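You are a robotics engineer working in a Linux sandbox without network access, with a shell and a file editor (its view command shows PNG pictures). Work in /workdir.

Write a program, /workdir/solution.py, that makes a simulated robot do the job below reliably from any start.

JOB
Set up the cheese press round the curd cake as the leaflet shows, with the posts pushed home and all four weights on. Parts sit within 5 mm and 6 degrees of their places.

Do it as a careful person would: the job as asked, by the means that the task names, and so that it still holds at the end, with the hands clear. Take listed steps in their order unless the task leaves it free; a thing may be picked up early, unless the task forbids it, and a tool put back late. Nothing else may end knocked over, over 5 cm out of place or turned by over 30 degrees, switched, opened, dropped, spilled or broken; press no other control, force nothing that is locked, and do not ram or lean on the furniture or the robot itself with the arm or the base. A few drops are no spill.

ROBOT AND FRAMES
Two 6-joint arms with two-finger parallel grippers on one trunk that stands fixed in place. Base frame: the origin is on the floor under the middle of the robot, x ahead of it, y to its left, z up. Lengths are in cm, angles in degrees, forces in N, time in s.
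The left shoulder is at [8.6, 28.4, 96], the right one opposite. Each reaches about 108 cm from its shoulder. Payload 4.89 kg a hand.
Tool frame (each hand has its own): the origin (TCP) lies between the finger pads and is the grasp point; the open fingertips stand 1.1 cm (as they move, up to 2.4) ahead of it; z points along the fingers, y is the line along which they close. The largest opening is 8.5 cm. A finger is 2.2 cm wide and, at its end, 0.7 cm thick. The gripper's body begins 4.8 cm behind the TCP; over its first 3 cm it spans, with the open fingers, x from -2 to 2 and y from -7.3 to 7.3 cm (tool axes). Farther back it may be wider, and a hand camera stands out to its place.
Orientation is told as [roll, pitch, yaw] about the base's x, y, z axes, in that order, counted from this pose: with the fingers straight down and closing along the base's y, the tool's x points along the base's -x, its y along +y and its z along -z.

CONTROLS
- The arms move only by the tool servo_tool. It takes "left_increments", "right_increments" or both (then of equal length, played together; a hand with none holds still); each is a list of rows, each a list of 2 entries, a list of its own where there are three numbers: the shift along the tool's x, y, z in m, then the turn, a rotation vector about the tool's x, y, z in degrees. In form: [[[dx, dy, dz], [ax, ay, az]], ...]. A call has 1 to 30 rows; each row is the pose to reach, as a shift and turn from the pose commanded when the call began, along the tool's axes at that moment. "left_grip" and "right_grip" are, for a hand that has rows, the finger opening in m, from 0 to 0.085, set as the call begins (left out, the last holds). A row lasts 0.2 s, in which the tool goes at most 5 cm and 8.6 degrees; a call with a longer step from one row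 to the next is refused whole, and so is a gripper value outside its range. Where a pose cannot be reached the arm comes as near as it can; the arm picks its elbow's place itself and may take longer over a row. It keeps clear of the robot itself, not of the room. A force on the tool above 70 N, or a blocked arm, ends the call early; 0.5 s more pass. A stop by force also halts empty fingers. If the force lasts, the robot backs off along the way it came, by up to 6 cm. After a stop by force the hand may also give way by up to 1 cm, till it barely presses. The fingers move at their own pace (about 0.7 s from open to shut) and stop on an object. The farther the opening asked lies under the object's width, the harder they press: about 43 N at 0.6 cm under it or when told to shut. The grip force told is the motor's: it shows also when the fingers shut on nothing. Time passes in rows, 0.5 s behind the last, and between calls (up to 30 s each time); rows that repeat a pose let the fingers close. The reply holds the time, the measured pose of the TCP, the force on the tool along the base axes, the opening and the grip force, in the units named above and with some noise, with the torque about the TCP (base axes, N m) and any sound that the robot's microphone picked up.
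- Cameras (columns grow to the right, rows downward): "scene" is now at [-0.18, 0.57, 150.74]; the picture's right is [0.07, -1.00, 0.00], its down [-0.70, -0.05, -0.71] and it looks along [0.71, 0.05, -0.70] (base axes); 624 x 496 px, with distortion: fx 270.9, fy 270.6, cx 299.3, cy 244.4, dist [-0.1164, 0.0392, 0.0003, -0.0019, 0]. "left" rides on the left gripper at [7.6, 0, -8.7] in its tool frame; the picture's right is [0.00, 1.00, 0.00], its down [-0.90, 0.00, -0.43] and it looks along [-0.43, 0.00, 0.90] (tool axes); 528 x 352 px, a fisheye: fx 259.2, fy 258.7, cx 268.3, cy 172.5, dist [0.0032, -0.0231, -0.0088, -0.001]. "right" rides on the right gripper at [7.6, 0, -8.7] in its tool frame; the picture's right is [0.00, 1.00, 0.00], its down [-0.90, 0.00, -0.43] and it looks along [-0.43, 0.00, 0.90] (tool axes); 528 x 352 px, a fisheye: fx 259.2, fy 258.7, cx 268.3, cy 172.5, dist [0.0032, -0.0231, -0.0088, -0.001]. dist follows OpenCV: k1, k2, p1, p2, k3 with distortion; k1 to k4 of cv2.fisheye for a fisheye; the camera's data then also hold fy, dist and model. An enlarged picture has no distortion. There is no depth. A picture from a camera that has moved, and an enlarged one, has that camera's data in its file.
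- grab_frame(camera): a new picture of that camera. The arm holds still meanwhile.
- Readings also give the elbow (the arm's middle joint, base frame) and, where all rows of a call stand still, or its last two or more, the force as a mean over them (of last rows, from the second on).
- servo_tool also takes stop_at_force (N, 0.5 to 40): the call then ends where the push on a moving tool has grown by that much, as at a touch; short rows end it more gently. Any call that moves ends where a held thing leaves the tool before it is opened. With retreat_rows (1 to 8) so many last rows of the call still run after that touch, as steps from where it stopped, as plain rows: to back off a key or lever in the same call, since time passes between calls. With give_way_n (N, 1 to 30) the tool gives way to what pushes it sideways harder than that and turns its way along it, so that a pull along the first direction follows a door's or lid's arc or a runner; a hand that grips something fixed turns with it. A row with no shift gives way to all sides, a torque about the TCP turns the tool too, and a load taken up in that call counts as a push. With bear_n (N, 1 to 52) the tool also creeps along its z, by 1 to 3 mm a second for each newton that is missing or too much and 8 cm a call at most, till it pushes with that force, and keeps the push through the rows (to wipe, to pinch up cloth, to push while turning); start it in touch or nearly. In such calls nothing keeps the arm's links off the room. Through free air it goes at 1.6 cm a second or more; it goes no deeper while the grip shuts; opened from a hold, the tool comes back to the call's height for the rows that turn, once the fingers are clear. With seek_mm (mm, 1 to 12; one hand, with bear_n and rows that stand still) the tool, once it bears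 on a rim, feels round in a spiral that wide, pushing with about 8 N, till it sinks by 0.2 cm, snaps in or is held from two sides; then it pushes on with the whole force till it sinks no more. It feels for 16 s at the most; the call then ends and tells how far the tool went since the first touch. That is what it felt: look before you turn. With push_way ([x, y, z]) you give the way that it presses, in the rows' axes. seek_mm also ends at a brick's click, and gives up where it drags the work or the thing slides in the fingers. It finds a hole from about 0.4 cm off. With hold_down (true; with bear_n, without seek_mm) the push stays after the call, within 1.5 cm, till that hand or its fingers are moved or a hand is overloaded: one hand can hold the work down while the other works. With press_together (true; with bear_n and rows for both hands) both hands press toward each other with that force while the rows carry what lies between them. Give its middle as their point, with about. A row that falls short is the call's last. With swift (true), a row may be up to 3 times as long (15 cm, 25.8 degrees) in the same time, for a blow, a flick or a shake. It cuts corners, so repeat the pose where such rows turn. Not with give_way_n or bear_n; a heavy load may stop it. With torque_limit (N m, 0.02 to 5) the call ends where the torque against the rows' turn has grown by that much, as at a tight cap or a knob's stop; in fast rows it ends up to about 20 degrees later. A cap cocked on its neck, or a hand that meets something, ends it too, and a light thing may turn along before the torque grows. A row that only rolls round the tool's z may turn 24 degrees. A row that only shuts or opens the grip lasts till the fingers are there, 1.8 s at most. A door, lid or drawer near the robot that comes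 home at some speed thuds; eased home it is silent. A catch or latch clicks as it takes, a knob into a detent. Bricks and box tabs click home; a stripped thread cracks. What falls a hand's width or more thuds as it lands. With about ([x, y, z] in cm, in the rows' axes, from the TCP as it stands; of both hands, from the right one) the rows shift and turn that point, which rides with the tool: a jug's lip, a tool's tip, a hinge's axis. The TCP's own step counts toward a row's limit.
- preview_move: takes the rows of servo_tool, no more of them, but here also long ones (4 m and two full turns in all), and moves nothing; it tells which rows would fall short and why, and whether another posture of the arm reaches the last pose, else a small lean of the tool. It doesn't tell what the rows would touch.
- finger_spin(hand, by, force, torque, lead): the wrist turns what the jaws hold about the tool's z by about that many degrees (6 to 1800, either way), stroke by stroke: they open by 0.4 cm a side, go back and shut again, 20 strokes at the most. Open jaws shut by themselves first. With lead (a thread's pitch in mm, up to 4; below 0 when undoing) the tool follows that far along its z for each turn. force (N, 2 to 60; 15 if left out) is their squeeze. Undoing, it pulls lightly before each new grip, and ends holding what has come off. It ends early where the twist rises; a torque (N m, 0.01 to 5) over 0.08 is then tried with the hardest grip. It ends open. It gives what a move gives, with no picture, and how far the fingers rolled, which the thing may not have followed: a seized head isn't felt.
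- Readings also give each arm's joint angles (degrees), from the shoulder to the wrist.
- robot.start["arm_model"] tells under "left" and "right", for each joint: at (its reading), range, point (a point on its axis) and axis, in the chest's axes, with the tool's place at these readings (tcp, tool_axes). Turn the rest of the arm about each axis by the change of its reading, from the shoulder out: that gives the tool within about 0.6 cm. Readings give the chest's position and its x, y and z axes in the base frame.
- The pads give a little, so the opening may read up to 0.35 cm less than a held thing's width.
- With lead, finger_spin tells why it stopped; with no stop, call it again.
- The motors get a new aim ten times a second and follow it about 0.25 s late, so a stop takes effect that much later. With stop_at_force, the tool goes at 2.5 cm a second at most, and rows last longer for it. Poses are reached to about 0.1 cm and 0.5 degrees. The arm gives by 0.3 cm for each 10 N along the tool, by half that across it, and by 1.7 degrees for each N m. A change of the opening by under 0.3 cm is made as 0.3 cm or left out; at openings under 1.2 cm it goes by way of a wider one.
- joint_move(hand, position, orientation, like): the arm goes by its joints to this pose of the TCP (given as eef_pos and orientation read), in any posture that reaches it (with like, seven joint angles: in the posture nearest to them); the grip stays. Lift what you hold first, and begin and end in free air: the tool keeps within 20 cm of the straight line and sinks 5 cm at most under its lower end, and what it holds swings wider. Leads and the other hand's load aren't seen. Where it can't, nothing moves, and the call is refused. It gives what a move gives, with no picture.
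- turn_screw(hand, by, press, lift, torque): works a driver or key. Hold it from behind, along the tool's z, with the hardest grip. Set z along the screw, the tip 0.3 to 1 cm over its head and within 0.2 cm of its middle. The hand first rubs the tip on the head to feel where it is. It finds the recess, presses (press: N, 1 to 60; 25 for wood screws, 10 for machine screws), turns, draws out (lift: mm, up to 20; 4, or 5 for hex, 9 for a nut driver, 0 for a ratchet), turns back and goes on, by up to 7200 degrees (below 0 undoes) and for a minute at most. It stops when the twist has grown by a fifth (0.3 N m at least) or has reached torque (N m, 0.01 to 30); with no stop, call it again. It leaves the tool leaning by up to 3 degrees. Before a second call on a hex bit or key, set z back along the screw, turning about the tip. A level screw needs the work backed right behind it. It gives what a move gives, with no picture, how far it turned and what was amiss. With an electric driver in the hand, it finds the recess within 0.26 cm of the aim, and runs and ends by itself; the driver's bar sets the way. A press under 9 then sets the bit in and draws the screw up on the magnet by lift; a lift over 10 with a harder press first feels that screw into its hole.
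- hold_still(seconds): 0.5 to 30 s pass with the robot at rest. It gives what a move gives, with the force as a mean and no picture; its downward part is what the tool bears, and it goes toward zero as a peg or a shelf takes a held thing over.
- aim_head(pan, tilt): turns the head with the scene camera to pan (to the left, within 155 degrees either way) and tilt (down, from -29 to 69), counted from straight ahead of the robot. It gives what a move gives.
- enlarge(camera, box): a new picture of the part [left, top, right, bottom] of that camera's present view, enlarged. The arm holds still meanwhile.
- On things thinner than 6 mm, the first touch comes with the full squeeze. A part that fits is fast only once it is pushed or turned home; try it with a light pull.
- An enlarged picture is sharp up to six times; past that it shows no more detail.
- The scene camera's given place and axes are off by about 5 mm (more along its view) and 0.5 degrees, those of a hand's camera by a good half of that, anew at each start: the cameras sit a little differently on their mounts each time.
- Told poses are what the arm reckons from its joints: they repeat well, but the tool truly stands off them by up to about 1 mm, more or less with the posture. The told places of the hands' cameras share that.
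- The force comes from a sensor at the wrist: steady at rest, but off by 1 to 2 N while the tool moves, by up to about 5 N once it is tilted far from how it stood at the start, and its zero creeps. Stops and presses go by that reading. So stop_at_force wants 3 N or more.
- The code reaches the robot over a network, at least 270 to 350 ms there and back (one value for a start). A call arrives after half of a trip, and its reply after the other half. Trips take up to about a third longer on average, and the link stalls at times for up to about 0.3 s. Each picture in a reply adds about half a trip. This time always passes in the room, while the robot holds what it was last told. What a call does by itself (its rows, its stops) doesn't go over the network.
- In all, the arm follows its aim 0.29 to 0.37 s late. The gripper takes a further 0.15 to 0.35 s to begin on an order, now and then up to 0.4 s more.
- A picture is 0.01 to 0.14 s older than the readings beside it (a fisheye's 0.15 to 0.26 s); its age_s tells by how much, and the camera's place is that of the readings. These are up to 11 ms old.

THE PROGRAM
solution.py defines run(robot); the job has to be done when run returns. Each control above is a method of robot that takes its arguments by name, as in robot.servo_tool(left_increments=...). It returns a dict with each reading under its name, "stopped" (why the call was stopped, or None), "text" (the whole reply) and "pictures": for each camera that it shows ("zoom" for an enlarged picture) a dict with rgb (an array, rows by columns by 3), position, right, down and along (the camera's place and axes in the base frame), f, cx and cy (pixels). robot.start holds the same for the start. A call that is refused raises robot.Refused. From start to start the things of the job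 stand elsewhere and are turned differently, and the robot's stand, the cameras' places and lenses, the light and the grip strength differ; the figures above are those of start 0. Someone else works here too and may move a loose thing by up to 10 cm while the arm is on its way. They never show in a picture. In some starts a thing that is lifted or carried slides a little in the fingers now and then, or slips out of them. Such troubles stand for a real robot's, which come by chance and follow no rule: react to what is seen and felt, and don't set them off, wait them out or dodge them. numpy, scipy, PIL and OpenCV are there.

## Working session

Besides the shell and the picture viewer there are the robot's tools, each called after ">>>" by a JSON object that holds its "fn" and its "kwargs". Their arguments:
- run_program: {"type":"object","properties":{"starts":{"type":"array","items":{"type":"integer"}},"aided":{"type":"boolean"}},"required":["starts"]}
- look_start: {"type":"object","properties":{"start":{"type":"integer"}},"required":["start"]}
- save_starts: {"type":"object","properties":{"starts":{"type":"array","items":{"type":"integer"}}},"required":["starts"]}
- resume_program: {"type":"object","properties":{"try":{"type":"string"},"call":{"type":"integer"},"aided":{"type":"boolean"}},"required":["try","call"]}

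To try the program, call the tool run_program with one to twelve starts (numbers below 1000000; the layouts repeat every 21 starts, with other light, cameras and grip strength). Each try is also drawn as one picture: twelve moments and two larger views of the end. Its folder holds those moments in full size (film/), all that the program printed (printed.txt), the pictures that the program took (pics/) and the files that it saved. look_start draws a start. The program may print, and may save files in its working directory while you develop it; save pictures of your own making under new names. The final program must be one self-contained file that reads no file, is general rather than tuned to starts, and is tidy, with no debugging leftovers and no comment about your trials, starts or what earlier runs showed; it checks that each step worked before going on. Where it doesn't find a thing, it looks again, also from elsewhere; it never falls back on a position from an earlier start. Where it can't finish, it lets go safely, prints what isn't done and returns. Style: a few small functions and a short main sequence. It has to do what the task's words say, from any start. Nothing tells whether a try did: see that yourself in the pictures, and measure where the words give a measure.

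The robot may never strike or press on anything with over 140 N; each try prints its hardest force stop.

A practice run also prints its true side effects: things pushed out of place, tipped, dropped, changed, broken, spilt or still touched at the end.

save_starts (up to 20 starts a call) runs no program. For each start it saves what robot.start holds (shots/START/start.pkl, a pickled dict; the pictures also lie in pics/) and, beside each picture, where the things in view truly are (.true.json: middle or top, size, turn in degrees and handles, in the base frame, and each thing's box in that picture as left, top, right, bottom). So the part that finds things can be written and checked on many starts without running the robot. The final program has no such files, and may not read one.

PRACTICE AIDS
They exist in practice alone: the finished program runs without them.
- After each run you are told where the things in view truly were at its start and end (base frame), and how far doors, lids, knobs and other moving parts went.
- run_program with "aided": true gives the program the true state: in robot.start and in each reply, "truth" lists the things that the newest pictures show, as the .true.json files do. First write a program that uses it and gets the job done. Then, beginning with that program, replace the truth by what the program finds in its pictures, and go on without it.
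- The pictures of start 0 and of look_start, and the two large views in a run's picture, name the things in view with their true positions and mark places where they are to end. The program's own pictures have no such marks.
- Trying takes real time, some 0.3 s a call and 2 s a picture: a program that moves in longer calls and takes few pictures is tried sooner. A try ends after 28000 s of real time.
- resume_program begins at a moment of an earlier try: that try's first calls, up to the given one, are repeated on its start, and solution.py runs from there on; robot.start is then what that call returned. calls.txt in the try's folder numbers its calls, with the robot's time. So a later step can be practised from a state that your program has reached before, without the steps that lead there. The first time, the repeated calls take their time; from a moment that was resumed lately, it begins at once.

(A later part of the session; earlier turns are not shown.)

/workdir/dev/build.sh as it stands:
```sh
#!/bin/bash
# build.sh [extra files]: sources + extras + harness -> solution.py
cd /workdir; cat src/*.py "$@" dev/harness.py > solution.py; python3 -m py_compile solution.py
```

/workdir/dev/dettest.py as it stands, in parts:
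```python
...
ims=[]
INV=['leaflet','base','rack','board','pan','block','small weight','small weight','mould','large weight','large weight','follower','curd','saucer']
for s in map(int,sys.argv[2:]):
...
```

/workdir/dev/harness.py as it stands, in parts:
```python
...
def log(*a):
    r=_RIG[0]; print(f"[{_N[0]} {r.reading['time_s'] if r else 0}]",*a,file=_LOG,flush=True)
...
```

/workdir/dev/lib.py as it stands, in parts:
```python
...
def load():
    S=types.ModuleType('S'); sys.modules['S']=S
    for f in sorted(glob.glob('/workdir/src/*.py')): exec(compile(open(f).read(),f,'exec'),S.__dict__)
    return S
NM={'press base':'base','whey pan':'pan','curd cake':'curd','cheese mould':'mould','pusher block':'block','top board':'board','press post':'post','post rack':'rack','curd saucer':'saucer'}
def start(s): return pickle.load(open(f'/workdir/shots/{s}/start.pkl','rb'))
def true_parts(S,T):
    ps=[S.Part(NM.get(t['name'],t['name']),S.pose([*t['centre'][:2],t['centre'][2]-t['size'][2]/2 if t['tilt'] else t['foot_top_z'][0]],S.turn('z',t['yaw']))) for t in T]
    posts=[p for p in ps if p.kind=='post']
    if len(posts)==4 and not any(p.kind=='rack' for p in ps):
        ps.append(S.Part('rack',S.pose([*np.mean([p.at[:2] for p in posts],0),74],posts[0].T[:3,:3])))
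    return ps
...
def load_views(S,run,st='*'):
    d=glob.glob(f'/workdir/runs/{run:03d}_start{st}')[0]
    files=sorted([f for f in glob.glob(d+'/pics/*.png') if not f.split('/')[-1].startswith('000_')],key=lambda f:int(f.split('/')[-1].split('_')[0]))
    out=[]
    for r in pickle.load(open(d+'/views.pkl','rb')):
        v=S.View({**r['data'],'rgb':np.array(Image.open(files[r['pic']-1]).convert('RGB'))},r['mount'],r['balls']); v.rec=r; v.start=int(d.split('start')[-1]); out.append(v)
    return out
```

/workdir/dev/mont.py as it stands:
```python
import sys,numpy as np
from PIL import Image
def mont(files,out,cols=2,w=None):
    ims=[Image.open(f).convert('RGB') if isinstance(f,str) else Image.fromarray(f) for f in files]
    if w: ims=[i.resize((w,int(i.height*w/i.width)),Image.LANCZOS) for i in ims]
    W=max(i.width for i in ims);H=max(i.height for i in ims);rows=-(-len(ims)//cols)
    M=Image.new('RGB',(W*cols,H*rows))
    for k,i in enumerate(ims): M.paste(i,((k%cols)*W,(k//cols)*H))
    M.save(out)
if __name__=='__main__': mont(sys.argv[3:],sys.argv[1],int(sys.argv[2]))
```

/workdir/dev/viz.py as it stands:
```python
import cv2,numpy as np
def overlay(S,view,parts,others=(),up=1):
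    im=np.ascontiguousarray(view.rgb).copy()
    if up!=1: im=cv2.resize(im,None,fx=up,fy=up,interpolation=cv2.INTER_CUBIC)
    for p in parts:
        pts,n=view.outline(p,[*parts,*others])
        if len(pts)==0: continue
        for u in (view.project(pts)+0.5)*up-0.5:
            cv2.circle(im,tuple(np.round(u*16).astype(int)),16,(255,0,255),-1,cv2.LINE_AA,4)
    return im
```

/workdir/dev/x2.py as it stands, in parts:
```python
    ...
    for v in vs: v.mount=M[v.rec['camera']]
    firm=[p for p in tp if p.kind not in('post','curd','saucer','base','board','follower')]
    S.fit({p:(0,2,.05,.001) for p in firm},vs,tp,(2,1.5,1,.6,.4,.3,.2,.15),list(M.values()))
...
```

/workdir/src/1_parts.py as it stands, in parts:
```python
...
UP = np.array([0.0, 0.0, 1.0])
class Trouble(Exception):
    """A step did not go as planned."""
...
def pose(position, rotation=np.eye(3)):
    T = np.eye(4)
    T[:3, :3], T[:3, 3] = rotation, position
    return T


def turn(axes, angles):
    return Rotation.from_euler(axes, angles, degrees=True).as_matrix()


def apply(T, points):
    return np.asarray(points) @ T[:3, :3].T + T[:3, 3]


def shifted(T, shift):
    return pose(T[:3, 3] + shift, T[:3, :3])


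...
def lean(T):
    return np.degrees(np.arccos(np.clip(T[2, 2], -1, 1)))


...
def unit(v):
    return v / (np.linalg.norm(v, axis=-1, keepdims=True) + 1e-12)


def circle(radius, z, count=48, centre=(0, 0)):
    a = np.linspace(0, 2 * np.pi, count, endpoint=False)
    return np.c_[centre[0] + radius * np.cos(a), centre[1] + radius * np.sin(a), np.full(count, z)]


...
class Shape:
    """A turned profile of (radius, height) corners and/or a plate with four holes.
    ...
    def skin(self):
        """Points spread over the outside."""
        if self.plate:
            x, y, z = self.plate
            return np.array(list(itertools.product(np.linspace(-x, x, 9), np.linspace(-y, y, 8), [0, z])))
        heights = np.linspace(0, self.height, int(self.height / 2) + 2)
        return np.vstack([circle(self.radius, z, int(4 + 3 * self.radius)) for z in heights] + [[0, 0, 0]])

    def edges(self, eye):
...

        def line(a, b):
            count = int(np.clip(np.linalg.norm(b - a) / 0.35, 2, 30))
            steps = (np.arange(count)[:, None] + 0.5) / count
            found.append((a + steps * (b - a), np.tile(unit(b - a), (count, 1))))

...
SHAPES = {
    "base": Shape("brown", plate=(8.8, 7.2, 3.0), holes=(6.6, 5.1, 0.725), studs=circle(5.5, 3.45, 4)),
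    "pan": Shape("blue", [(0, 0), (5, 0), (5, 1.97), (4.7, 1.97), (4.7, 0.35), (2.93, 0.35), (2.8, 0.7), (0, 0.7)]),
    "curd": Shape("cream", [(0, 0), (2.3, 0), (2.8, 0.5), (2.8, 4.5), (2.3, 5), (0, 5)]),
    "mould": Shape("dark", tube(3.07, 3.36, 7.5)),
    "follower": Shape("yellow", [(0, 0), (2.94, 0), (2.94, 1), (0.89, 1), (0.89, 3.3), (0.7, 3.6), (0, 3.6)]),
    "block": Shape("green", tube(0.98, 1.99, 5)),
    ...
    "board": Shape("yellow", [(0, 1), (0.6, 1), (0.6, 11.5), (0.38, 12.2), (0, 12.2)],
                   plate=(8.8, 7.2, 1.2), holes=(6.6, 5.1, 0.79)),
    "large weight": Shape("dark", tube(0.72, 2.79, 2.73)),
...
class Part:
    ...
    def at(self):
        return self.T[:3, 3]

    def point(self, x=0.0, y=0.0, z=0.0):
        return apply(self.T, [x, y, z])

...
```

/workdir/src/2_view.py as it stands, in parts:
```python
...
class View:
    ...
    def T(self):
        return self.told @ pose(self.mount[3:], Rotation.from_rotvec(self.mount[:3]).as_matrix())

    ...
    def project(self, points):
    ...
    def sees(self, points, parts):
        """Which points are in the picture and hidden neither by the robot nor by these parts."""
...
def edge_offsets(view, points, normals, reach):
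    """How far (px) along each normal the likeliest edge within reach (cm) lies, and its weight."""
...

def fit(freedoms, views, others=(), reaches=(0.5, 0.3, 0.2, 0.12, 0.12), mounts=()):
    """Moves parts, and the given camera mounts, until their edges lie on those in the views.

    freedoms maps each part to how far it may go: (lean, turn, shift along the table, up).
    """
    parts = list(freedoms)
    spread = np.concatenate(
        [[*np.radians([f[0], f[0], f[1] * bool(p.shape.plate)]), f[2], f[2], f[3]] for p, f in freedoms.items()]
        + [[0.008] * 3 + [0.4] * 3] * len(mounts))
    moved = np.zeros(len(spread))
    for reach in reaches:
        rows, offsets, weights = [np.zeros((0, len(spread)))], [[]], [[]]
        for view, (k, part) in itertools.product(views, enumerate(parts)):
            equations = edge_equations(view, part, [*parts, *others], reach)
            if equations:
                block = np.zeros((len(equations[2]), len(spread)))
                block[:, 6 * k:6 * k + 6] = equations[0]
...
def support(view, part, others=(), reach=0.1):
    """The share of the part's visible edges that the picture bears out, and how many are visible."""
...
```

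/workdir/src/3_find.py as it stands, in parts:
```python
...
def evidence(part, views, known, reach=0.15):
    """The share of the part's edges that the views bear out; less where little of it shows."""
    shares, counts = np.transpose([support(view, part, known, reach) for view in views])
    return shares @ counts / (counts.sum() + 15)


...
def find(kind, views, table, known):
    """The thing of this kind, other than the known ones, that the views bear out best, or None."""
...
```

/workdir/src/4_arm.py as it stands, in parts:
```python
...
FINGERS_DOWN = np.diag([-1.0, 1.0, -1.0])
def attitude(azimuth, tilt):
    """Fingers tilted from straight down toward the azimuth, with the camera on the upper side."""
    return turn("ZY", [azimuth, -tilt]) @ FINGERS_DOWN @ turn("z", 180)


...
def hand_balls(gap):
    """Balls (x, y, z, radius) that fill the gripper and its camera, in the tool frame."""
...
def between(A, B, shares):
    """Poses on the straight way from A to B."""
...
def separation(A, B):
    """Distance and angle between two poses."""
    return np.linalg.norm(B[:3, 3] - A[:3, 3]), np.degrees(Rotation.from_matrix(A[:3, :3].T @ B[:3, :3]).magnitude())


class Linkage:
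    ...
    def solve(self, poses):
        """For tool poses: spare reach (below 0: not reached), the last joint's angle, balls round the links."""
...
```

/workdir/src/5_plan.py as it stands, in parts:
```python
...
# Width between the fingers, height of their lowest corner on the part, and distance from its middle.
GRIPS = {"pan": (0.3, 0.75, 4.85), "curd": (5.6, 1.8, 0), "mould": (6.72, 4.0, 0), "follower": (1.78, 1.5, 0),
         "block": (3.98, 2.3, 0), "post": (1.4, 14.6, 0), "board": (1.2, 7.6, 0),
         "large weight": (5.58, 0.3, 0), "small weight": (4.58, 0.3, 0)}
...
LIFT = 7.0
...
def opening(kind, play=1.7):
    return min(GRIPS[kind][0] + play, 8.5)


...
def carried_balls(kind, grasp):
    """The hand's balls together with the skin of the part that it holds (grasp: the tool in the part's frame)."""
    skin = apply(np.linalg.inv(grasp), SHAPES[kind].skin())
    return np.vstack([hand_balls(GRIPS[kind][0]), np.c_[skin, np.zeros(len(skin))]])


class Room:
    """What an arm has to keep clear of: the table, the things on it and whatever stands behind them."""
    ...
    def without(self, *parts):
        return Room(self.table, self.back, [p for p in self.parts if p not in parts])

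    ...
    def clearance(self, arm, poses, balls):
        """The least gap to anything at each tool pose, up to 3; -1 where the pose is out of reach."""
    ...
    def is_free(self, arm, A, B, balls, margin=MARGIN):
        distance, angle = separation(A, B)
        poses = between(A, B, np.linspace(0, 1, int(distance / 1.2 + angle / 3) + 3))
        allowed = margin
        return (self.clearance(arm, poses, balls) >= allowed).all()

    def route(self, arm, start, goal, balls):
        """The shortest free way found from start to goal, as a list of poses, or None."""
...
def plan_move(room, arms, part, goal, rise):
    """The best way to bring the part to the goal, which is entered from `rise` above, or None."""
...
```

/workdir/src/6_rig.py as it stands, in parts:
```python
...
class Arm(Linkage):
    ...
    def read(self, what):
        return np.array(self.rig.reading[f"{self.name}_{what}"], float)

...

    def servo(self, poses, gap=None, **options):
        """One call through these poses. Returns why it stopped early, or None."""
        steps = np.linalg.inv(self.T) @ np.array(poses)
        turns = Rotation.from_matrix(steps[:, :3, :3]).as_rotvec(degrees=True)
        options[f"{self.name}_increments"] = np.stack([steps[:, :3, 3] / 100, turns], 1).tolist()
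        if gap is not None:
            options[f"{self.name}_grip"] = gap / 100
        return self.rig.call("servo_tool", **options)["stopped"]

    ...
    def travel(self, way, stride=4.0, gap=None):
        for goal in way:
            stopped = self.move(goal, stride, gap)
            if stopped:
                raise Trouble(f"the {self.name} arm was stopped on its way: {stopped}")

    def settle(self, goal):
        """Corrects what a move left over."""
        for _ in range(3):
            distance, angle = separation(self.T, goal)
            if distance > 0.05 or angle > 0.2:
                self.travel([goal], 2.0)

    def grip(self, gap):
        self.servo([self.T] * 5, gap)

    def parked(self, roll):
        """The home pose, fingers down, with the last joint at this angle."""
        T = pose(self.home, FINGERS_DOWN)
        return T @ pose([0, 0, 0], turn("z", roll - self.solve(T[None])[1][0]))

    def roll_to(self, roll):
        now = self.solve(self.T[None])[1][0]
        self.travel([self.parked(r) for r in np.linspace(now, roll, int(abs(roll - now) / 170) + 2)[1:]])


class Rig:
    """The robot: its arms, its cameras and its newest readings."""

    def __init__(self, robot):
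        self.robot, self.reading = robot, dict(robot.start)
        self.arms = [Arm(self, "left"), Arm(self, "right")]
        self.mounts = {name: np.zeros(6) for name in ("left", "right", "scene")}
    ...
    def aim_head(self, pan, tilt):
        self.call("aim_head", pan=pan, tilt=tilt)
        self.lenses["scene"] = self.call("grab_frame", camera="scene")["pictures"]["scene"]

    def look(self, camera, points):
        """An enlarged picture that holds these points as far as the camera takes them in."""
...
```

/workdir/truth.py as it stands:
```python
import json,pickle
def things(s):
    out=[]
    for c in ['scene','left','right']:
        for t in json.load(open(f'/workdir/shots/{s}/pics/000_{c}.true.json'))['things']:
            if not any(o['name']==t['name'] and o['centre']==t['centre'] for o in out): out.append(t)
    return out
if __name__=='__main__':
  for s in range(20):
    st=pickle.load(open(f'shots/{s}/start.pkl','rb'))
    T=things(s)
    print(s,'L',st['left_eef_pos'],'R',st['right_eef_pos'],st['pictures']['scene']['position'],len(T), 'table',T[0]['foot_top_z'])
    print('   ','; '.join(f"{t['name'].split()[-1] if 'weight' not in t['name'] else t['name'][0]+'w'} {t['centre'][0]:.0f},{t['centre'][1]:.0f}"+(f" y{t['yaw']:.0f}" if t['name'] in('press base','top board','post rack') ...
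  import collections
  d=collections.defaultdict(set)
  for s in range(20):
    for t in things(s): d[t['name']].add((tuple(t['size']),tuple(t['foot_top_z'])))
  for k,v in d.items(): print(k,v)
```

View /workdir/pics/m.png

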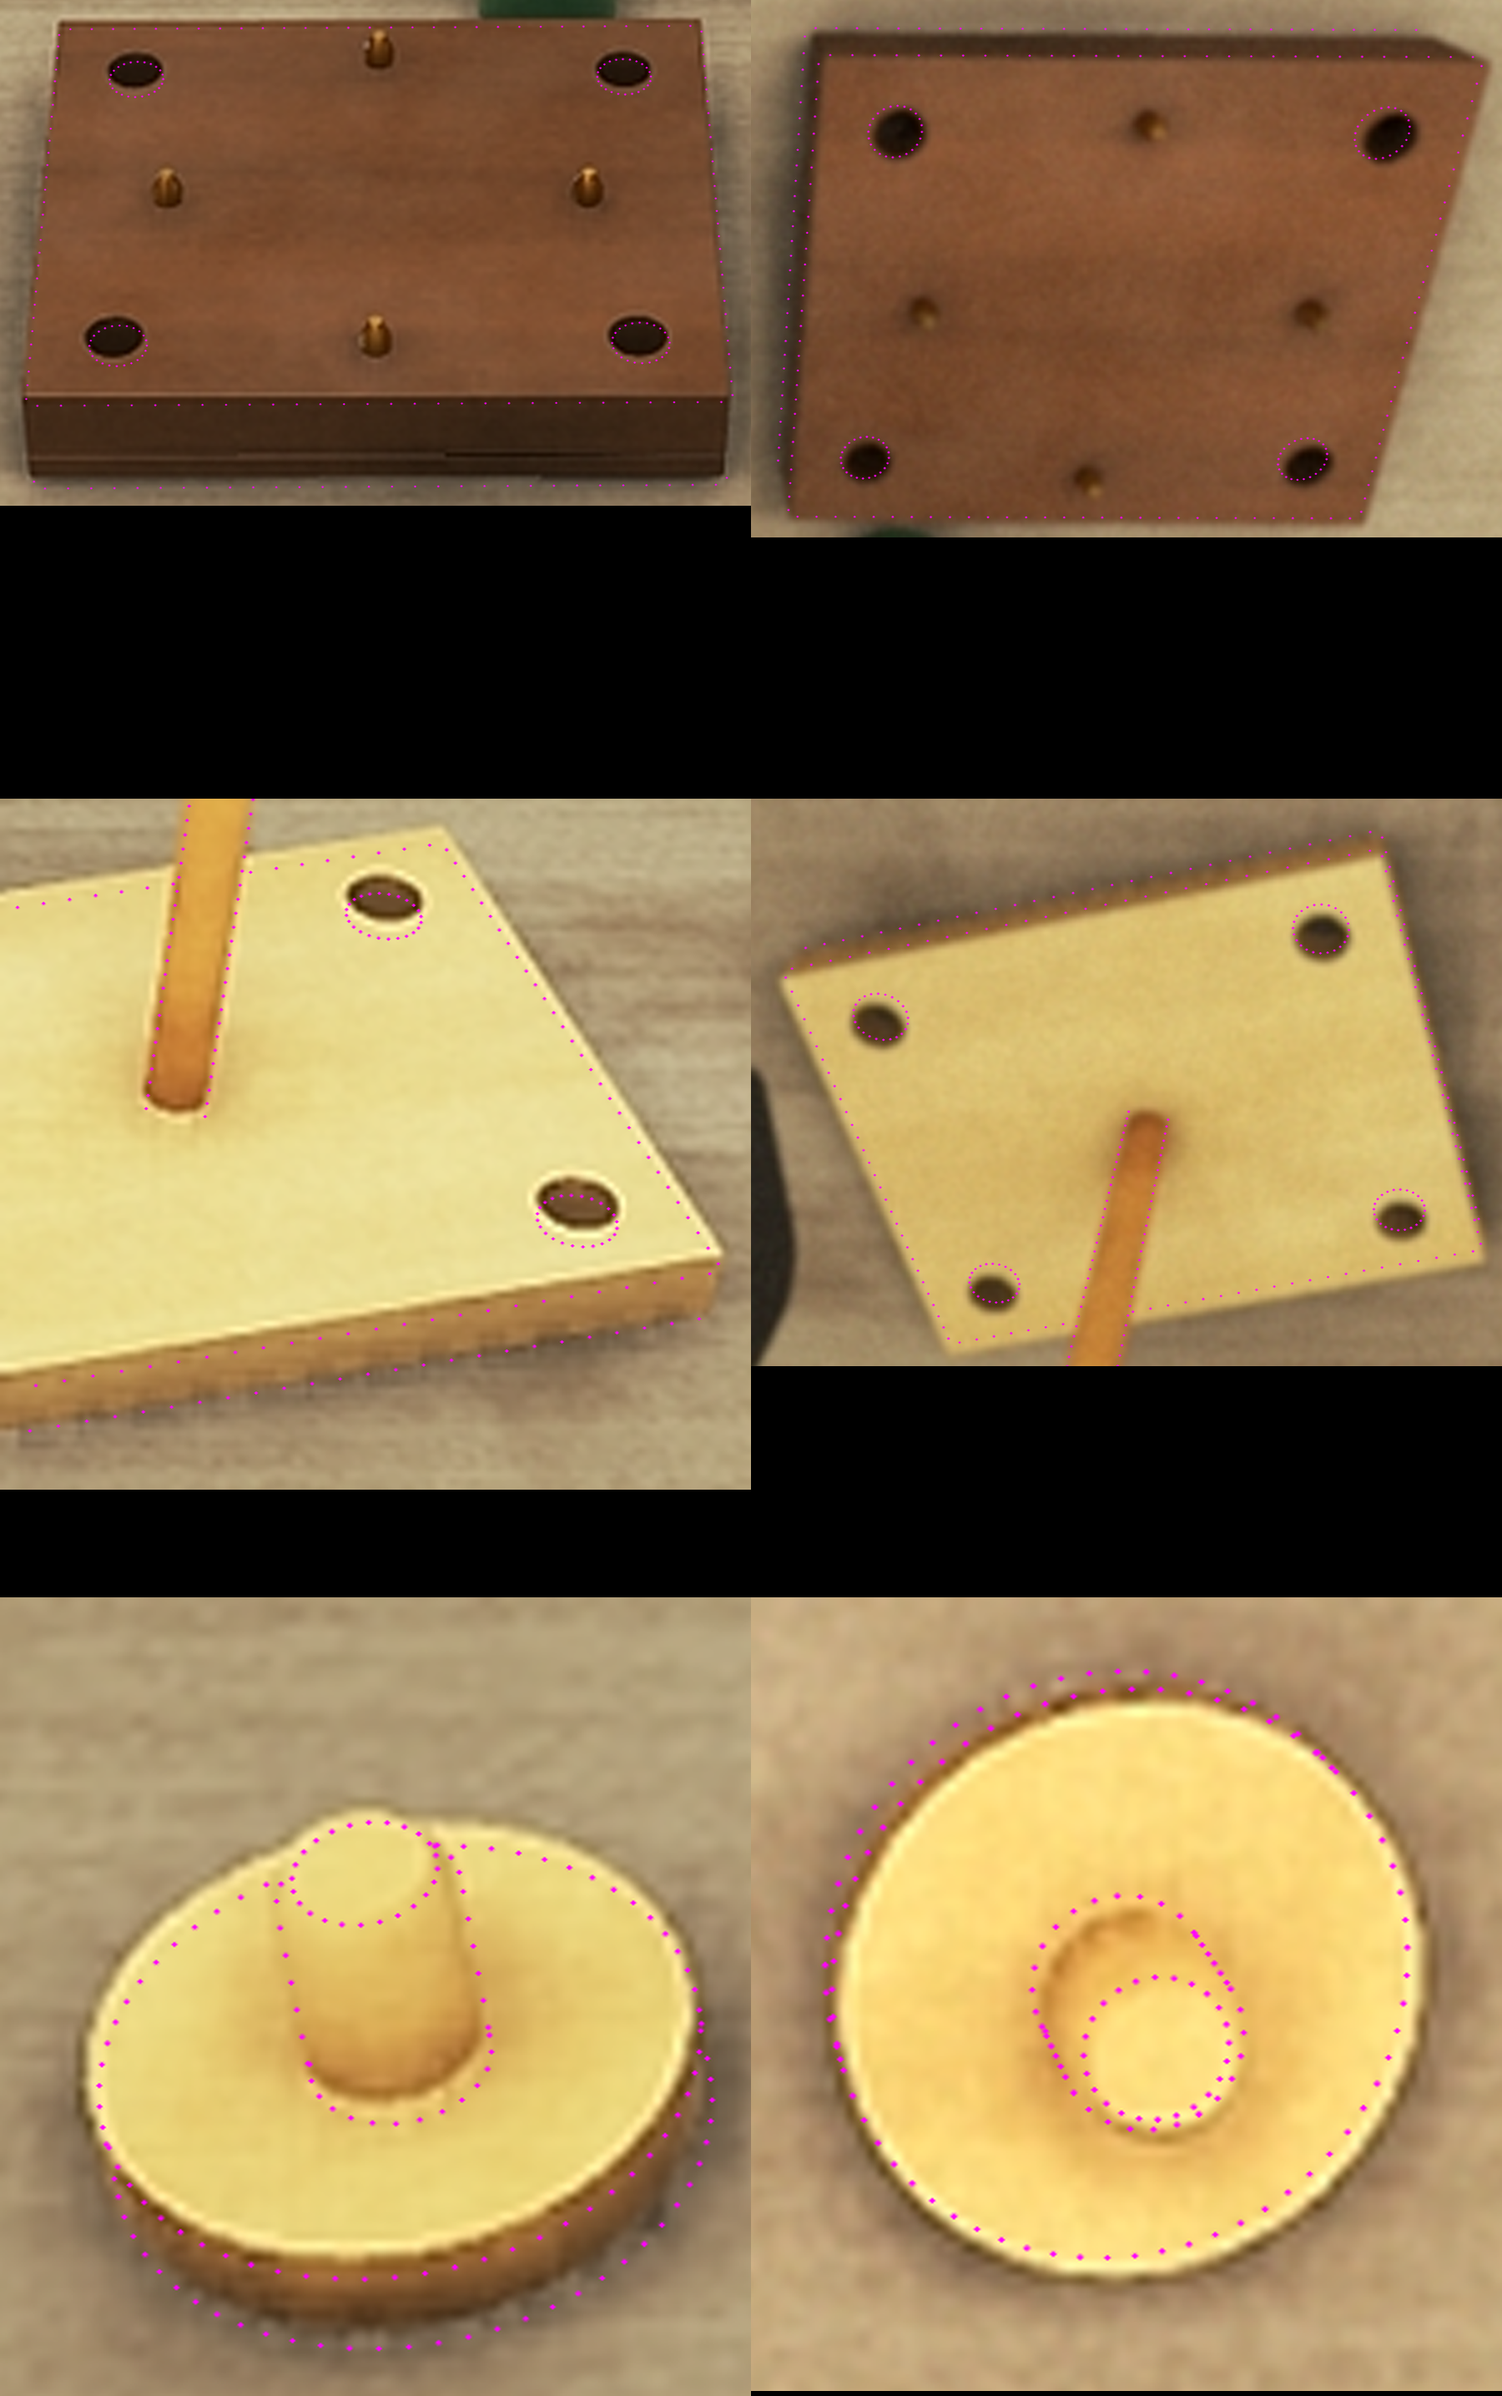

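```bash
cd /workdir && cat > dev/x3.py <<'EOF'
from lib import *
S=load()
res={}
def ringfit(vs,p,tp,r,z,centres=((0,0),)):
    # fit radius and height of a ring of edge points on part p (visible ones)
    for reach in (.3,.2,.12,.1):
        A=[];b=[]
        for v in vs:
          for c in centres:
            loc=S.circle(r,z,48,c); out=S.unit(S.circle(1,0,48)); pts=S.apply(p.T,loc); out=out@p.T[:3,:3].T
            seen=v.sees(pts+.12*S.UP,tp)
            if seen.sum()<8: continue
            pts,out=pts[seen],out[seen]; uv=v.project(pts)
            t=S.unit(v.project(pts+.05*np.cross(S.UP,out))-uv); n=t[:,::-1]*[1,-1]
            o,w,sc=S.edge_offsets(v,pts,n,reach)
            g=np.stack([((v.project(pts+.01*e)-uv)*n).sum(1)*100 for e in(out,S.UP)],1)
            w=w/(1+(o/(.3*reach*sc+.3))**2)
            A.append(g*w[:,None]**.5);b.append(o*w**.5)
        d=np.linalg.lstsq(np.vstack(A),np.concatenate(b),rcond=None)[0]; r+=d[0]; z+=d[1]
    return r,z
S.SHAPES['base']=S.Shape("brown", plate=(8.8, 7.2, 3.2), holes=(6.6, 5.1, 0.725), studs=S.circle(5.5, 3.55, 4))
S.SHAPES['board']=S.Shape("yellow", [(0, 1), (0.6, 1), (0.6, 11.5), (0.38, 12.2), (0, 12.2)],plate=(8.8, 7.2, 1.6), holes=(6.6, 5.1, 0.79))
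S.SHAPES['follower']=S.Shape("yellow", [(0, 0), (2.75,0),(2.94, 0.2), (2.94, 1.2), (0.89, 1.2), (0.89, 3.3), (0.7, 3.6), (0, 3.6)])
for s in (0,6,8,14,15,17):
    vs=load_views(S,6,s); tp=[p for p in true_parts(S,things(s))]
    M={c:np.zeros(6) for c in('scene','left','right')}
    for v in vs: v.mount=M[v.rec['camera']]
    firm=[p for p in tp if p.kind not in('post','curd','saucer')]
    S.fit({p:(0,2,.05,.001) for p in firm},vs,tp,(2,1.5,1,.6,.4,.3,.2,.15,.1),list(M.values()))
    for kind,r,z,h in [('base',.725,3.2,1),('board',.79,1.6,1),('rack',.8,4.5,1),('follower',2.94,1.2,0),('follower',.89,1.2,0),('pan',5,1.97,0),('pan',2.85,.7,0),('mould',3.07,7.5,0),('block',.98,5,0),('block',1.99,5,0),('large weight',2.79,2.73,0),('large weight',.72,2.73,0),('small weight',2.29,2.09,0),('small weight',.72,2.09,0)]:
        p=[q for q in tp if q.kind==kind][0]
        res.setdefault((kind,r,z),[]).append(ringfit(vs,p,tp,r,z,p.shape.holes if h else((0,0),)))
for k,v in res.items(): print(k,np.round(np.median(v,0),3),np.std(v,0).round(3))
EOF
python3 dev/x3.py
```

```text
('base', 0.725, 3.2) [0.69 3.19] [0.01 0.01]
('board', 0.79, 1.6) [0.73 1.61] [0.   0.01]
('rack', 0.8, 4.5) [0.8  4.54] [0.01 0.01]
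('follower', 2.94, 1.2) [2.97 1.2 ] [0.   0.02]
('follower', 0.89, 1.2) [0.89 1.22] [0.01 0.02]
('pan', 5, 1.97) [5.01 1.96] [0.01 0.  ]
('pan', 2.85, 0.7) [2.79 0.7 ] [0.01 0.01]
('mould', 3.07, 7.5) [3.01 7.47] [0.01 0.01]
('block', 0.98, 5) [0.93 5.  ] [0.01 0.01]
('block', 1.99, 5) [1.97 4.96] [0.01 0.01]
('large weight', 2.79, 2.73) [2.79 2.69] [0.   0.01]
('large weight', 0.72, 2.73) [0.69 2.72] [0.01 0.01]
('small weight', 2.29, 2.09) [2.28 2.05] [0.   0.02]
('small weight', 0.72, 2.09) [0.68 2.09] [0.01 0.01]
```

```bash
cd /workdir && python3 - <<'EOF'
p='/workdir/src/1_parts.py'; s=open(p).read()
s=s.replace("""                line(a, b)
                line(a * [1, 1, 0], b * [1, 1, 0])
""","""                line(a, b)
""")
s=s.replace('plate=(8.8, 7.2, 3.0), holes=(6.6, 5.1, 0.725), studs=circle(5.5, 3.45, 4))','plate=(8.8, 7.2, 3.2), holes=(6.6, 5.1, 0.72), studs=circle(5.5, 3.5, 4))')
s=s.replace('[(0, 0), (2.94, 0), (2.94, 1), (0.89, 1), (0.89, 3.3), (0.7, 3.6), (0, 3.6)]),','[(0, 0), (2.75, 0), (2.95, 0.2), (2.95, 1.2), (0.89, 1.2),\n                                 (0.89, 3.3), (0.7, 3.6), (0, 3.6)]),')
s=s.replace('plate=(8.8, 7.2, 1.2), holes=(6.6, 5.1, 0.79))','plate=(8.8, 7.2, 1.6), holes=(6.6, 5.1, 0.77))')
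open(p,'w').write(s)

p='/workdir/src/2_view.py'; s=open(p).read()
s=s.replace("reaches=(0.5, 0.3, 0.2, 0.12, 0.12), mounts=()):","reaches=(0.5, 0.3, 0.2, 0.12, 0.12), mounts=(), play=0.4):")
s=s.replace("+ [[0.008] * 3 + [0.4] * 3] * len(mounts))","+ [[play / 50] * 3 + [play] * 3] * len(mounts))")
s=s.replace("""    freedoms maps each part to how far it may go: (lean, turn, shift along the table, up).
""","""    freedoms maps each part to how far it may go: (lean, turn, shift along the table, up); play is the mounts'.
""")
open(p,'w').write(s)

p='/workdir/src/5_plan.py'; s=open(p).read()
s=s.replace('''        allowed = margin
        return (self.clearance(arm, poses, balls) >= allowed).all()''','''        return (self.clearance(arm, poses, balls) >= margin).all()''')
s=s.replace('"follower": (1.78, 1.5, 0)','"follower": (1.78, 1.6, 0)')
open(p,'w').write(s)

p='/workdir/src/6_rig.py'; s=open(p).read()
s=s.replace('''    def roll_to(self, roll):
        now = self.solve(self.T[None])[1][0]
        self.travel([self.parked(r) for r in np.linspace(now, roll, int(abs(roll - now) / 170) + 2)[1:]])
''','''    def roll_to(self, roll):
        self.travel([self.parked(r) for r in np.linspace(self.roll(), roll, int(abs(roll - self.roll()) / 150) + 2)[1:]])

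    def watch(self, point):
        """From home, turns the camera on the point, so that it sees it from the side."""
        way = point - self.home
        T = pose(self.home, turn("ZY", [np.degrees(np.arctan2(way[1], way[0])), -45]) @ FINGERS_DOWN)
        if separation(self.T, T)[1] > 5:
            self.roll_to(self.roll(T))
            self.travel([T])
''')
s=s.replace('''    def servo(self''','''    def roll(self, T=None):
        """The last joint's angle at a tool pose, or now."""
        return self.solve((self.T if T is None else T)[None])[1][0]

    def servo(self''')
s=s.replace("roll - self.solve(T[None])[1][0]))","roll - self.roll(T)))")
s=s.replace('''    def grip(self, gap):''','''    def lower(self, depth, force, stride):
        """Goes straight down until the push has grown by force. Tells whether it has."""
        top = self.T
        poses = [shifted(top, -d * UP) for d in np.linspace(0, depth, int(abs(depth) / stride) + 2)[1:]]
        return any(self.servo(poses[k:k + 30], stop_at_force=force) for k in range(0, len(poses), 30))

    def grip(self, gap):''')
open(p,'w').write(s)
EOF
cat > src/7_job.py <<'EOF'
# ---------------------------------------------------------------- the job

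THINGS = ["leaflet", "base", "rack", "board", "pan", "block", "small weight", "small weight", "mould",
          "large weight", "large weight", "follower", "curd", "saucer"]
# The leaflet's order: the part, the height of its seat over the base's foot, the height at which it
# first meets the press, and the part that guides it.
STEPS = [("pan", 3.2, 4.1, "base"), ("curd", 3.9, 5.2, "pan"), ("mould", 3.55, 8.9, "pan"),
         ("follower", 8.9, 11.05, "mould"), ("block", 10.1, 12.5, "follower"), *[("post", 0.8, 3.2, "base")] * 4,
         ("board", 15.1, 20.0, "post"), ("large weight", 16.7, 27.3, "board"), ("large weight", 19.43, 27.3, "board"),
         ("small weight", 22.16, 27.3, "board"), ("small weight", 24.25, 27.3, "board")]
WIDE = (1.5, 1.0, 0.6, 0.4, 0.3, 0.2, 0.15)
FIXED = (0, 0, 0, 0)
HOVER = 2.0


def surroundings(parts, margin=2.0):
    """The corners of a box round these parts."""
    points = np.vstack([apply(part.T, part.shape.skin()) for part in parts])
    return list(itertools.product(*zip(points.min(0) - margin, points.max(0) + margin)))


class Job:
    def __init__(self, robot):
        self.rig = Rig(robot)
        self.table = 74.0
        self.loose, self.seated = [], []

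    @property
    def parts(self):
        return self.loose + self.seated

    @property
    def base(self):
        return next(part for part in self.loose if part.kind == "base")

    @property
    def room(self):
        back = max(part.at[0] + part.shape.extent for part in self.parts if part.kind != "leaflet") + 3.5
        return Room(self.table, back, self.parts)

    # ------------------------------------------------------------ looking

    def overview(self):
        return [self.rig.look("scene", list(itertools.product([60, 112], [y - 24, y + 24], [self.table, self.table + 10])))
                for y in (45, 0, -45)]

    def tour(self, arm):
        """Pictures of the arm's half of the table, from high above."""
        side, views = np.sign(arm.home[1]), []
        for x, y, R in ((70, 14, FINGERS_DOWN), (84, 40, attitude(-25 * side, 28)), (84, 8, attitude(-45 * side, 28))):
            T = pose([x, y * side, self.table + 34], R)
            if abs(arm.roll(T) - arm.roll()) > 90:
                arm.travel([arm.parked(arm.roll())])
                arm.roll_to(arm.roll(T))
            arm.travel([T])
            views.append(self.rig.look(arm.name, list(itertools.product([62, 108], T[1, 3] + [-25, 25], [self.table]))))
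        arm.travel([arm.parked(arm.roll())])
        return views

    def find_missing(self, views):
        for k, kind in enumerate(THINGS):
            if sum(part.kind == kind for part in self.parts) < THINGS[:k + 1].count(kind):
                part = find(kind, views, self.table, self.parts)
                self.loose += [part] if part else []

    def find_posts(self, views):
        self.loose = [part for part in self.loose if part.kind != "post"]
        for rack in [part for part in self.loose if part.kind == "rack"]:
            posts = [Part("post", rack.T @ pose([*hole, 0.8])) for hole in rack.shape.holes]
            self.loose += [post for post in posts if evidence(post, views, self.parts + posts, 0.2) > 0.55]

    def survey(self):
        """Finds all things, and with them the table's height and how the cameras sit on their mounts."""
        for arm in self.rig.arms:
            arm.travel([pose([*arm.T[:2, 3], arm.home[2]], FINGERS_DOWN), pose(arm.home, FINGERS_DOWN)], gap=8.5)
        self.rig.aim_head(0, 42)
        views = self.overview()
        self.find_missing(views)
        for arm in self.rig.arms:
            views += self.tour(arm)
            arm.watch(self.base.at)
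            views.append(self.rig.look(arm.name, surroundings([self.base], 20)))
        firm = [part for part in self.loose if part.kind not in ("leaflet", "curd", "saucer")]
        mounts = list(self.rig.mounts.values())
        fit({part: (0, 2, 2, 0.3) for part in firm}, views, self.parts, (2, *WIDE), mounts)
        self.table = np.median([part.at[2] for part in firm])
        for part in firm:
            part.T[2, 3] = self.table
        fit({part: (0, 1, 0.3, 0) for part in firm}, views, self.parts, (0.15, 0.12), mounts)
        self.loose = [part for part in firm if evidence(part, views, self.parts) > 0.55]
        self.find_missing(views)
        self.find_posts(views)
        log('table',self.table,[np.r_[np.degrees(m[:3]),m[3:]] for m in mounts]); log(report(self,self.parts,views))

    def close_look(self, arm, part):
        """Refines where a loose part stands, with the arm's camera."""
        view = self.rig.look(arm.name, surroundings([part], 3))
        before = part.at.copy()
        fit({part: ({"curd": 3, "post": 0.5}.get(part.kind, 0), 2, 0.5, 0.03)}, [view], self.parts)
        log('close_look',part.kind,part.at-before,report(self,[part],[view]))
        if evidence(part, [view], self.parts, 0.1) < 0.45:
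            raise Trouble(f"the {part.kind} is not where it was seen")

    def look_at_press(self, part, guides, reaches):
        """Measures the part against the press, with all three cameras."""
        anchors = list({self.base, *guides})
        views = [self.rig.look(camera, surroundings([part, *anchors], 1)) for camera in self.rig.mounts]
        for view in views:
            view.mount = view.mount.copy()
        before=part.T.copy()
        fit({part: (3, 3, 0.5, 0.5), **{anchor: FIXED for anchor in anchors}}, views, self.parts, reaches,
            [view.mount for view in views], play=0.12)
        log('press',part.kind,part.at-before[:3,3],'lean',part.T[:2,2]*57.3,[np.round(support(v,part,self.parts),2).tolist() for v in views],report(self,[part],views,self.base))
        return evidence(part, views, self.parts, 0.1)

    # ------------------------------------------------------------ moving

    def go(self, arm, goal, balls, held=None, stride=4.0):
        way = self.room.without(held).route(arm, arm.T, goal, balls)
        if not way:
            raise Trouble(f"the {arm.name} arm finds no free way")
        arm.travel(way, stride)

    def retire(self, arm):
        if np.linalg.norm(arm.T[:3, 3] - arm.home) > 1:
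            self.go(arm, arm.parked(arm.roll()), hand_balls(arm.gap))
        arm.grip(8.5)
        arm.watch(self.base.at)

    def take(self, part, plan):
        """Picks the part up. Returns the tool's pose in the part's frame."""
        arm, width = plan.arm, GRIPS[part.kind][0]
        arm.roll_to(arm.roll(part.T @ plan.grasp))
        arm.grip(opening(part.kind))
        self.go(arm, shifted(part.T @ plan.grasp, LIFT * UP), hand_balls(arm.gap))
        self.close_look(arm, part)
        arm.settle(shifted(part.T @ plan.grasp, LIFT * UP))
        if arm.lower(LIFT, 6, 0.4):
            raise Trouble(f"the hand met something on its way down to the {part.kind}")
        self.close_look(arm, part)
        arm.settle(part.T @ plan.grasp)
        grasp = np.linalg.inv(part.T) @ arm.T
        arm.grip(max(width - (0.2 if part.kind == "curd" else 0.7), 0))
        if not width - 0.5 < arm.gap < width + 0.3:
            raise Trouble(f"the fingers did not close on the {part.kind}")
        arm.travel([shifted(arm.T, LIFT * UP)], 1.0)
        return grasp

    def seat(self, step):
        """Where the step's part is to end, and the parts that guide it there."""
        kind, height, entry, guide = step
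        guides = [part for part in [self.base, *self.seated] if part.kind == guide]
        middle = np.mean([part.point(z=part.shape.height) for part in guides], axis=0)
        if kind == "post":
            holes = [self.base.point(*hole) for hole in self.base.shape.holes]
            middle = max((hole for hole in holes if not any(np.linalg.norm(hole - post.at) < 2 for post in self.seated)),
                         key=lambda hole: hole[0])
        return pose([*middle[:2], self.base.at[2] + height], self.base.T[:3, :3]), guides

    def put(self, part, plan, grasp, step):
        arm, rise = plan.arm, step[2] - step[1]
        goal, guides = plan.goal, self.seat(step)[1]
        self.go(arm, shifted(goal @ grasp, (rise + HOVER) * UP), carried_balls(part.kind, grasp), part, 3.0)
        for attempt in range(3):
            for height in (HOVER, 0.8, 0.8):
                part.T = arm.T @ np.linalg.inv(grasp)
                if self.look_at_press(part, guides, WIDE[2:]) < 0.45:
                    raise Trouble(f"the {part.kind} is not seen in the hand")
                grasp = np.linalg.inv(part.T) @ arm.T
                off = separation(part.T, shifted(goal, (rise + 0.8) * UP))
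                log('off',off)
                if off[0] < 0.06 and off[1] < 0.5:
                    break
                arm.settle(shifted(goal @ grasp, (rise + 0.8) * UP))
            arm.lower(rise + 0.8 + 0.15, 5, 0.12)
            part.T = arm.T @ np.linalg.inv(grasp)
            log('lowered',part.at-goal[:3,3])
            if part.kind == "post":
                for f in (10,10,10):
                    arm.lower(max(part.at[2]-goal[2,3],0)+.6, f, 0.08)
                    part.T = arm.T @ np.linalg.inv(grasp)
                    arm.servo([arm.T]*3)
                    log('pushed',part.at-goal[:3,3])
            if part.at[2] - goal[2, 3] < 0.4:
                break
            arm.travel([shifted(goal @ grasp, (rise + HOVER) * UP)], 1.0)
        else:
            raise Trouble(f"the {part.kind} does not go home")
        arm.grip(opening(part.kind, 1.0))
        self.loose.remove(part)
        self.seated.append(part)
        arm.travel([shifted(arm.T, max(rise + HOVER, LIFT) * UP)], 1.0)
        self.look_at_press(part, guides, WIDE[3:])
        log('SEATED',part.kind,part.at-goal[:3,3],lean(part.T))

    def do(self, step):
        goal = self.seat(step)[0]
        for part in sorted((part for part in self.loose if part.kind == step[0]), key=lambda part: part.at[0]):
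            plan = plan_move(self.room, self.rig.arms, part, goal, step[2] - step[1] + HOVER)
            if plan:
                break
        else:
            raise Trouble(f"no way was found to bring the {step[0]}")
        log('STEP',step,plan.arm.name,180-lean(plan.grasp),plan.cost)
        grasp = self.take(part, plan)
        self.put(part, plan, grasp, step)
        self.retire(plan.arm)


def run(robot):
    job = Job(robot); _JOB[0]=job
    job.survey()
    for step in STEPS:
        job.do(step)
EOF
cat >> dev/harness.py <<'EOF'
_JOB=[None]
_NM={'press base':'base','whey pan':'pan','curd cake':'curd','cheese mould':'mould','pusher block':'block','top board':'board','press post':'post','post rack':'rack','curd saucer':'saucer'}
_TRUE={}
def report(job,parts,views,ref=None):
    T=job.rig.reading.get('truth') or []; T=T.get('things',[]) if isinstance(T,dict) else T
    def err(p):
        c=[p.point(z=(4.1 if p.kind=='base' else p.shape.height)/2)-t['centre'] for t in T if _NM.get(t['name'],t['name'])==p.kind]
        return min(c,key=np.linalg.norm) if c else None
    out=[]
    for p in parts:
        e=err(p)
        if ref and e is not None and err(ref) is not None: e=e-err(ref)
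        out.append(f"{p.kind}{p.at if len(parts)>1 else ''} ev{evidence(p,views,job.parts)*100:.0f}"+(f" err{e}" if e is not None else ''))
    return '; '.join(out)
EOF
dev/build.sh; python3 - <<'EOF'
import sys; sys.path.insert(0,'/workdir/dev')
from lib import *
S=load(); st=start(0)
class R: start=st
rig=S.Rig(R)
for arm in rig.arms:
  for p in ([85,0,74],[70,-20,74],[97,20,74]):
    way=np.array(p)-arm.home
    T=S.pose(arm.home, S.turn("ZY", [np.degrees(np.arctan2(way[1], way[0])), -45]) @ S.FINGERS_DOWN)
    sp,roll,c,r=arm.solve(S.between(arm.parked(arm.roll(T)),T,[0,.5,1])); print(arm.name,sp,roll,c[-1].min(0),c[-1].max(0))
EOF
```

```text
left [33.5  35.6  39.79] [115.7  114.56 115.7 ] [-3.49 18.97 96.01] [ 36.1   62.36 134.23]
left [33.5  32.78 34.44] [133.56 132.25 133.56] [-0.61 24.66 96.01] [ 39.65  65.64 136.93]
left [33.5  38.89 45.86] [89.04 88.69 89.04] [-6.4  12.58 96.01] [ 33.24  56.82 130.88]
right [33.51 35.62 39.81] [-115.66 -114.51 -115.66] [ -3.5  -62.35  96.01] [ 36.1  -18.97 134.23]
right [33.51 35.98 40.47] [-113.13 -112.03 -113.13] [ -3.83 -61.83  96.01] [ 35.72 -18.24 133.79]
right [33.51 35.23 39.09] [-118.3  -117.11 -118.3 ] [ -3.15 -62.89  96.01] [ 36.52 -19.76 134.67]
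```

>>> {"fn": "run_program", "kwargs": {"starts": [1], "aided": true}}

```text
start 1: the program ran to its end; ended at 1425 s after 657 calls; force stops 0; side effects: none; picture: runs/007_start1/film.png
truly, at the start (base frame, cm): press base middle [87.1, 6.3, 76.0], turned 89.0 degrees; whey pan middle [70.6, 22.5, 75.0], turned 12.0 degrees; curd cake middle [99.6, 13.6, 76.5], turned 77.0 degrees; cheese mould middle [68.9, 38.4, 77.7], turned 103.0 degrees; follower middle [70.8, 1.1, 75.8], turned -93.0 degrees; pusher block middle [68.2, -9.2, 76.5], turned 2.0 degrees; top board middle [85.8, -18.9, 80.1], turned 4.0 degrees; large weight middle [69.1, -18.5, 75.4], turned 57.0 degrees; large weight middle [71.2, -32.9, 75.4], turned -98.0 degrees; small weight middle [71.7, -41.2, 75.0], turned 127.0 degrees; small weight middle [84.3, -33.0, 75.0], turned 57.0 degrees; press post middle [83.4, 44.9, 84.4], turned -88.0 degrees; press post middle [89.4, 45.1, 84.4], turned -88.0 degrees; press post middle [83.6, 38.9, 84.4], turned -88.0 degrees; press post middle [89.6, 39.1, 84.4], turned -88.0 degrees; post rack middle [86.5, 42.0, 76.2], turned -88.0 degrees
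truly, at the end (base frame, cm): press base middle [87.1, 6.3, 76.0], turned 89.0 degrees; whey pan middle [87.2, 6.3, 78.2], turned -2.0 degrees; curd cake middle [99.1, 13.0, 76.5], turned 75.0 degrees; cheese mould middle [87.2, 6.3, 81.3], turned 85.0 degrees; follower middle [87.3, 6.3, 79.7], turned -94.0 degrees; pusher block middle [87.3, 6.2, 81.6], turned 28.0 degrees; top board middle [87.0, 6.4, 91.2], turned 89.0 degrees; large weight middle [86.9, 6.4, 88.1], turned 83.0 degrees; large weight middle [87.0, 6.4, 90.8], turned -73.0 degrees; small weight middle [87.0, 6.4, 93.2], turned 160.0 degrees; small weight middle [87.0, 6.5, 95.3], turned 88.0 degrees; press post middle [92.3, 12.8, 84.7], turned -111.0 degrees; press post middle [82.1, 13.0, 84.7], turned -103.0 degrees; press post middle [92.1, -0.4, 84.7], turned -116.0 degrees; press post middle [81.9, -0.2, 84.7], turned -114.0 degrees
```

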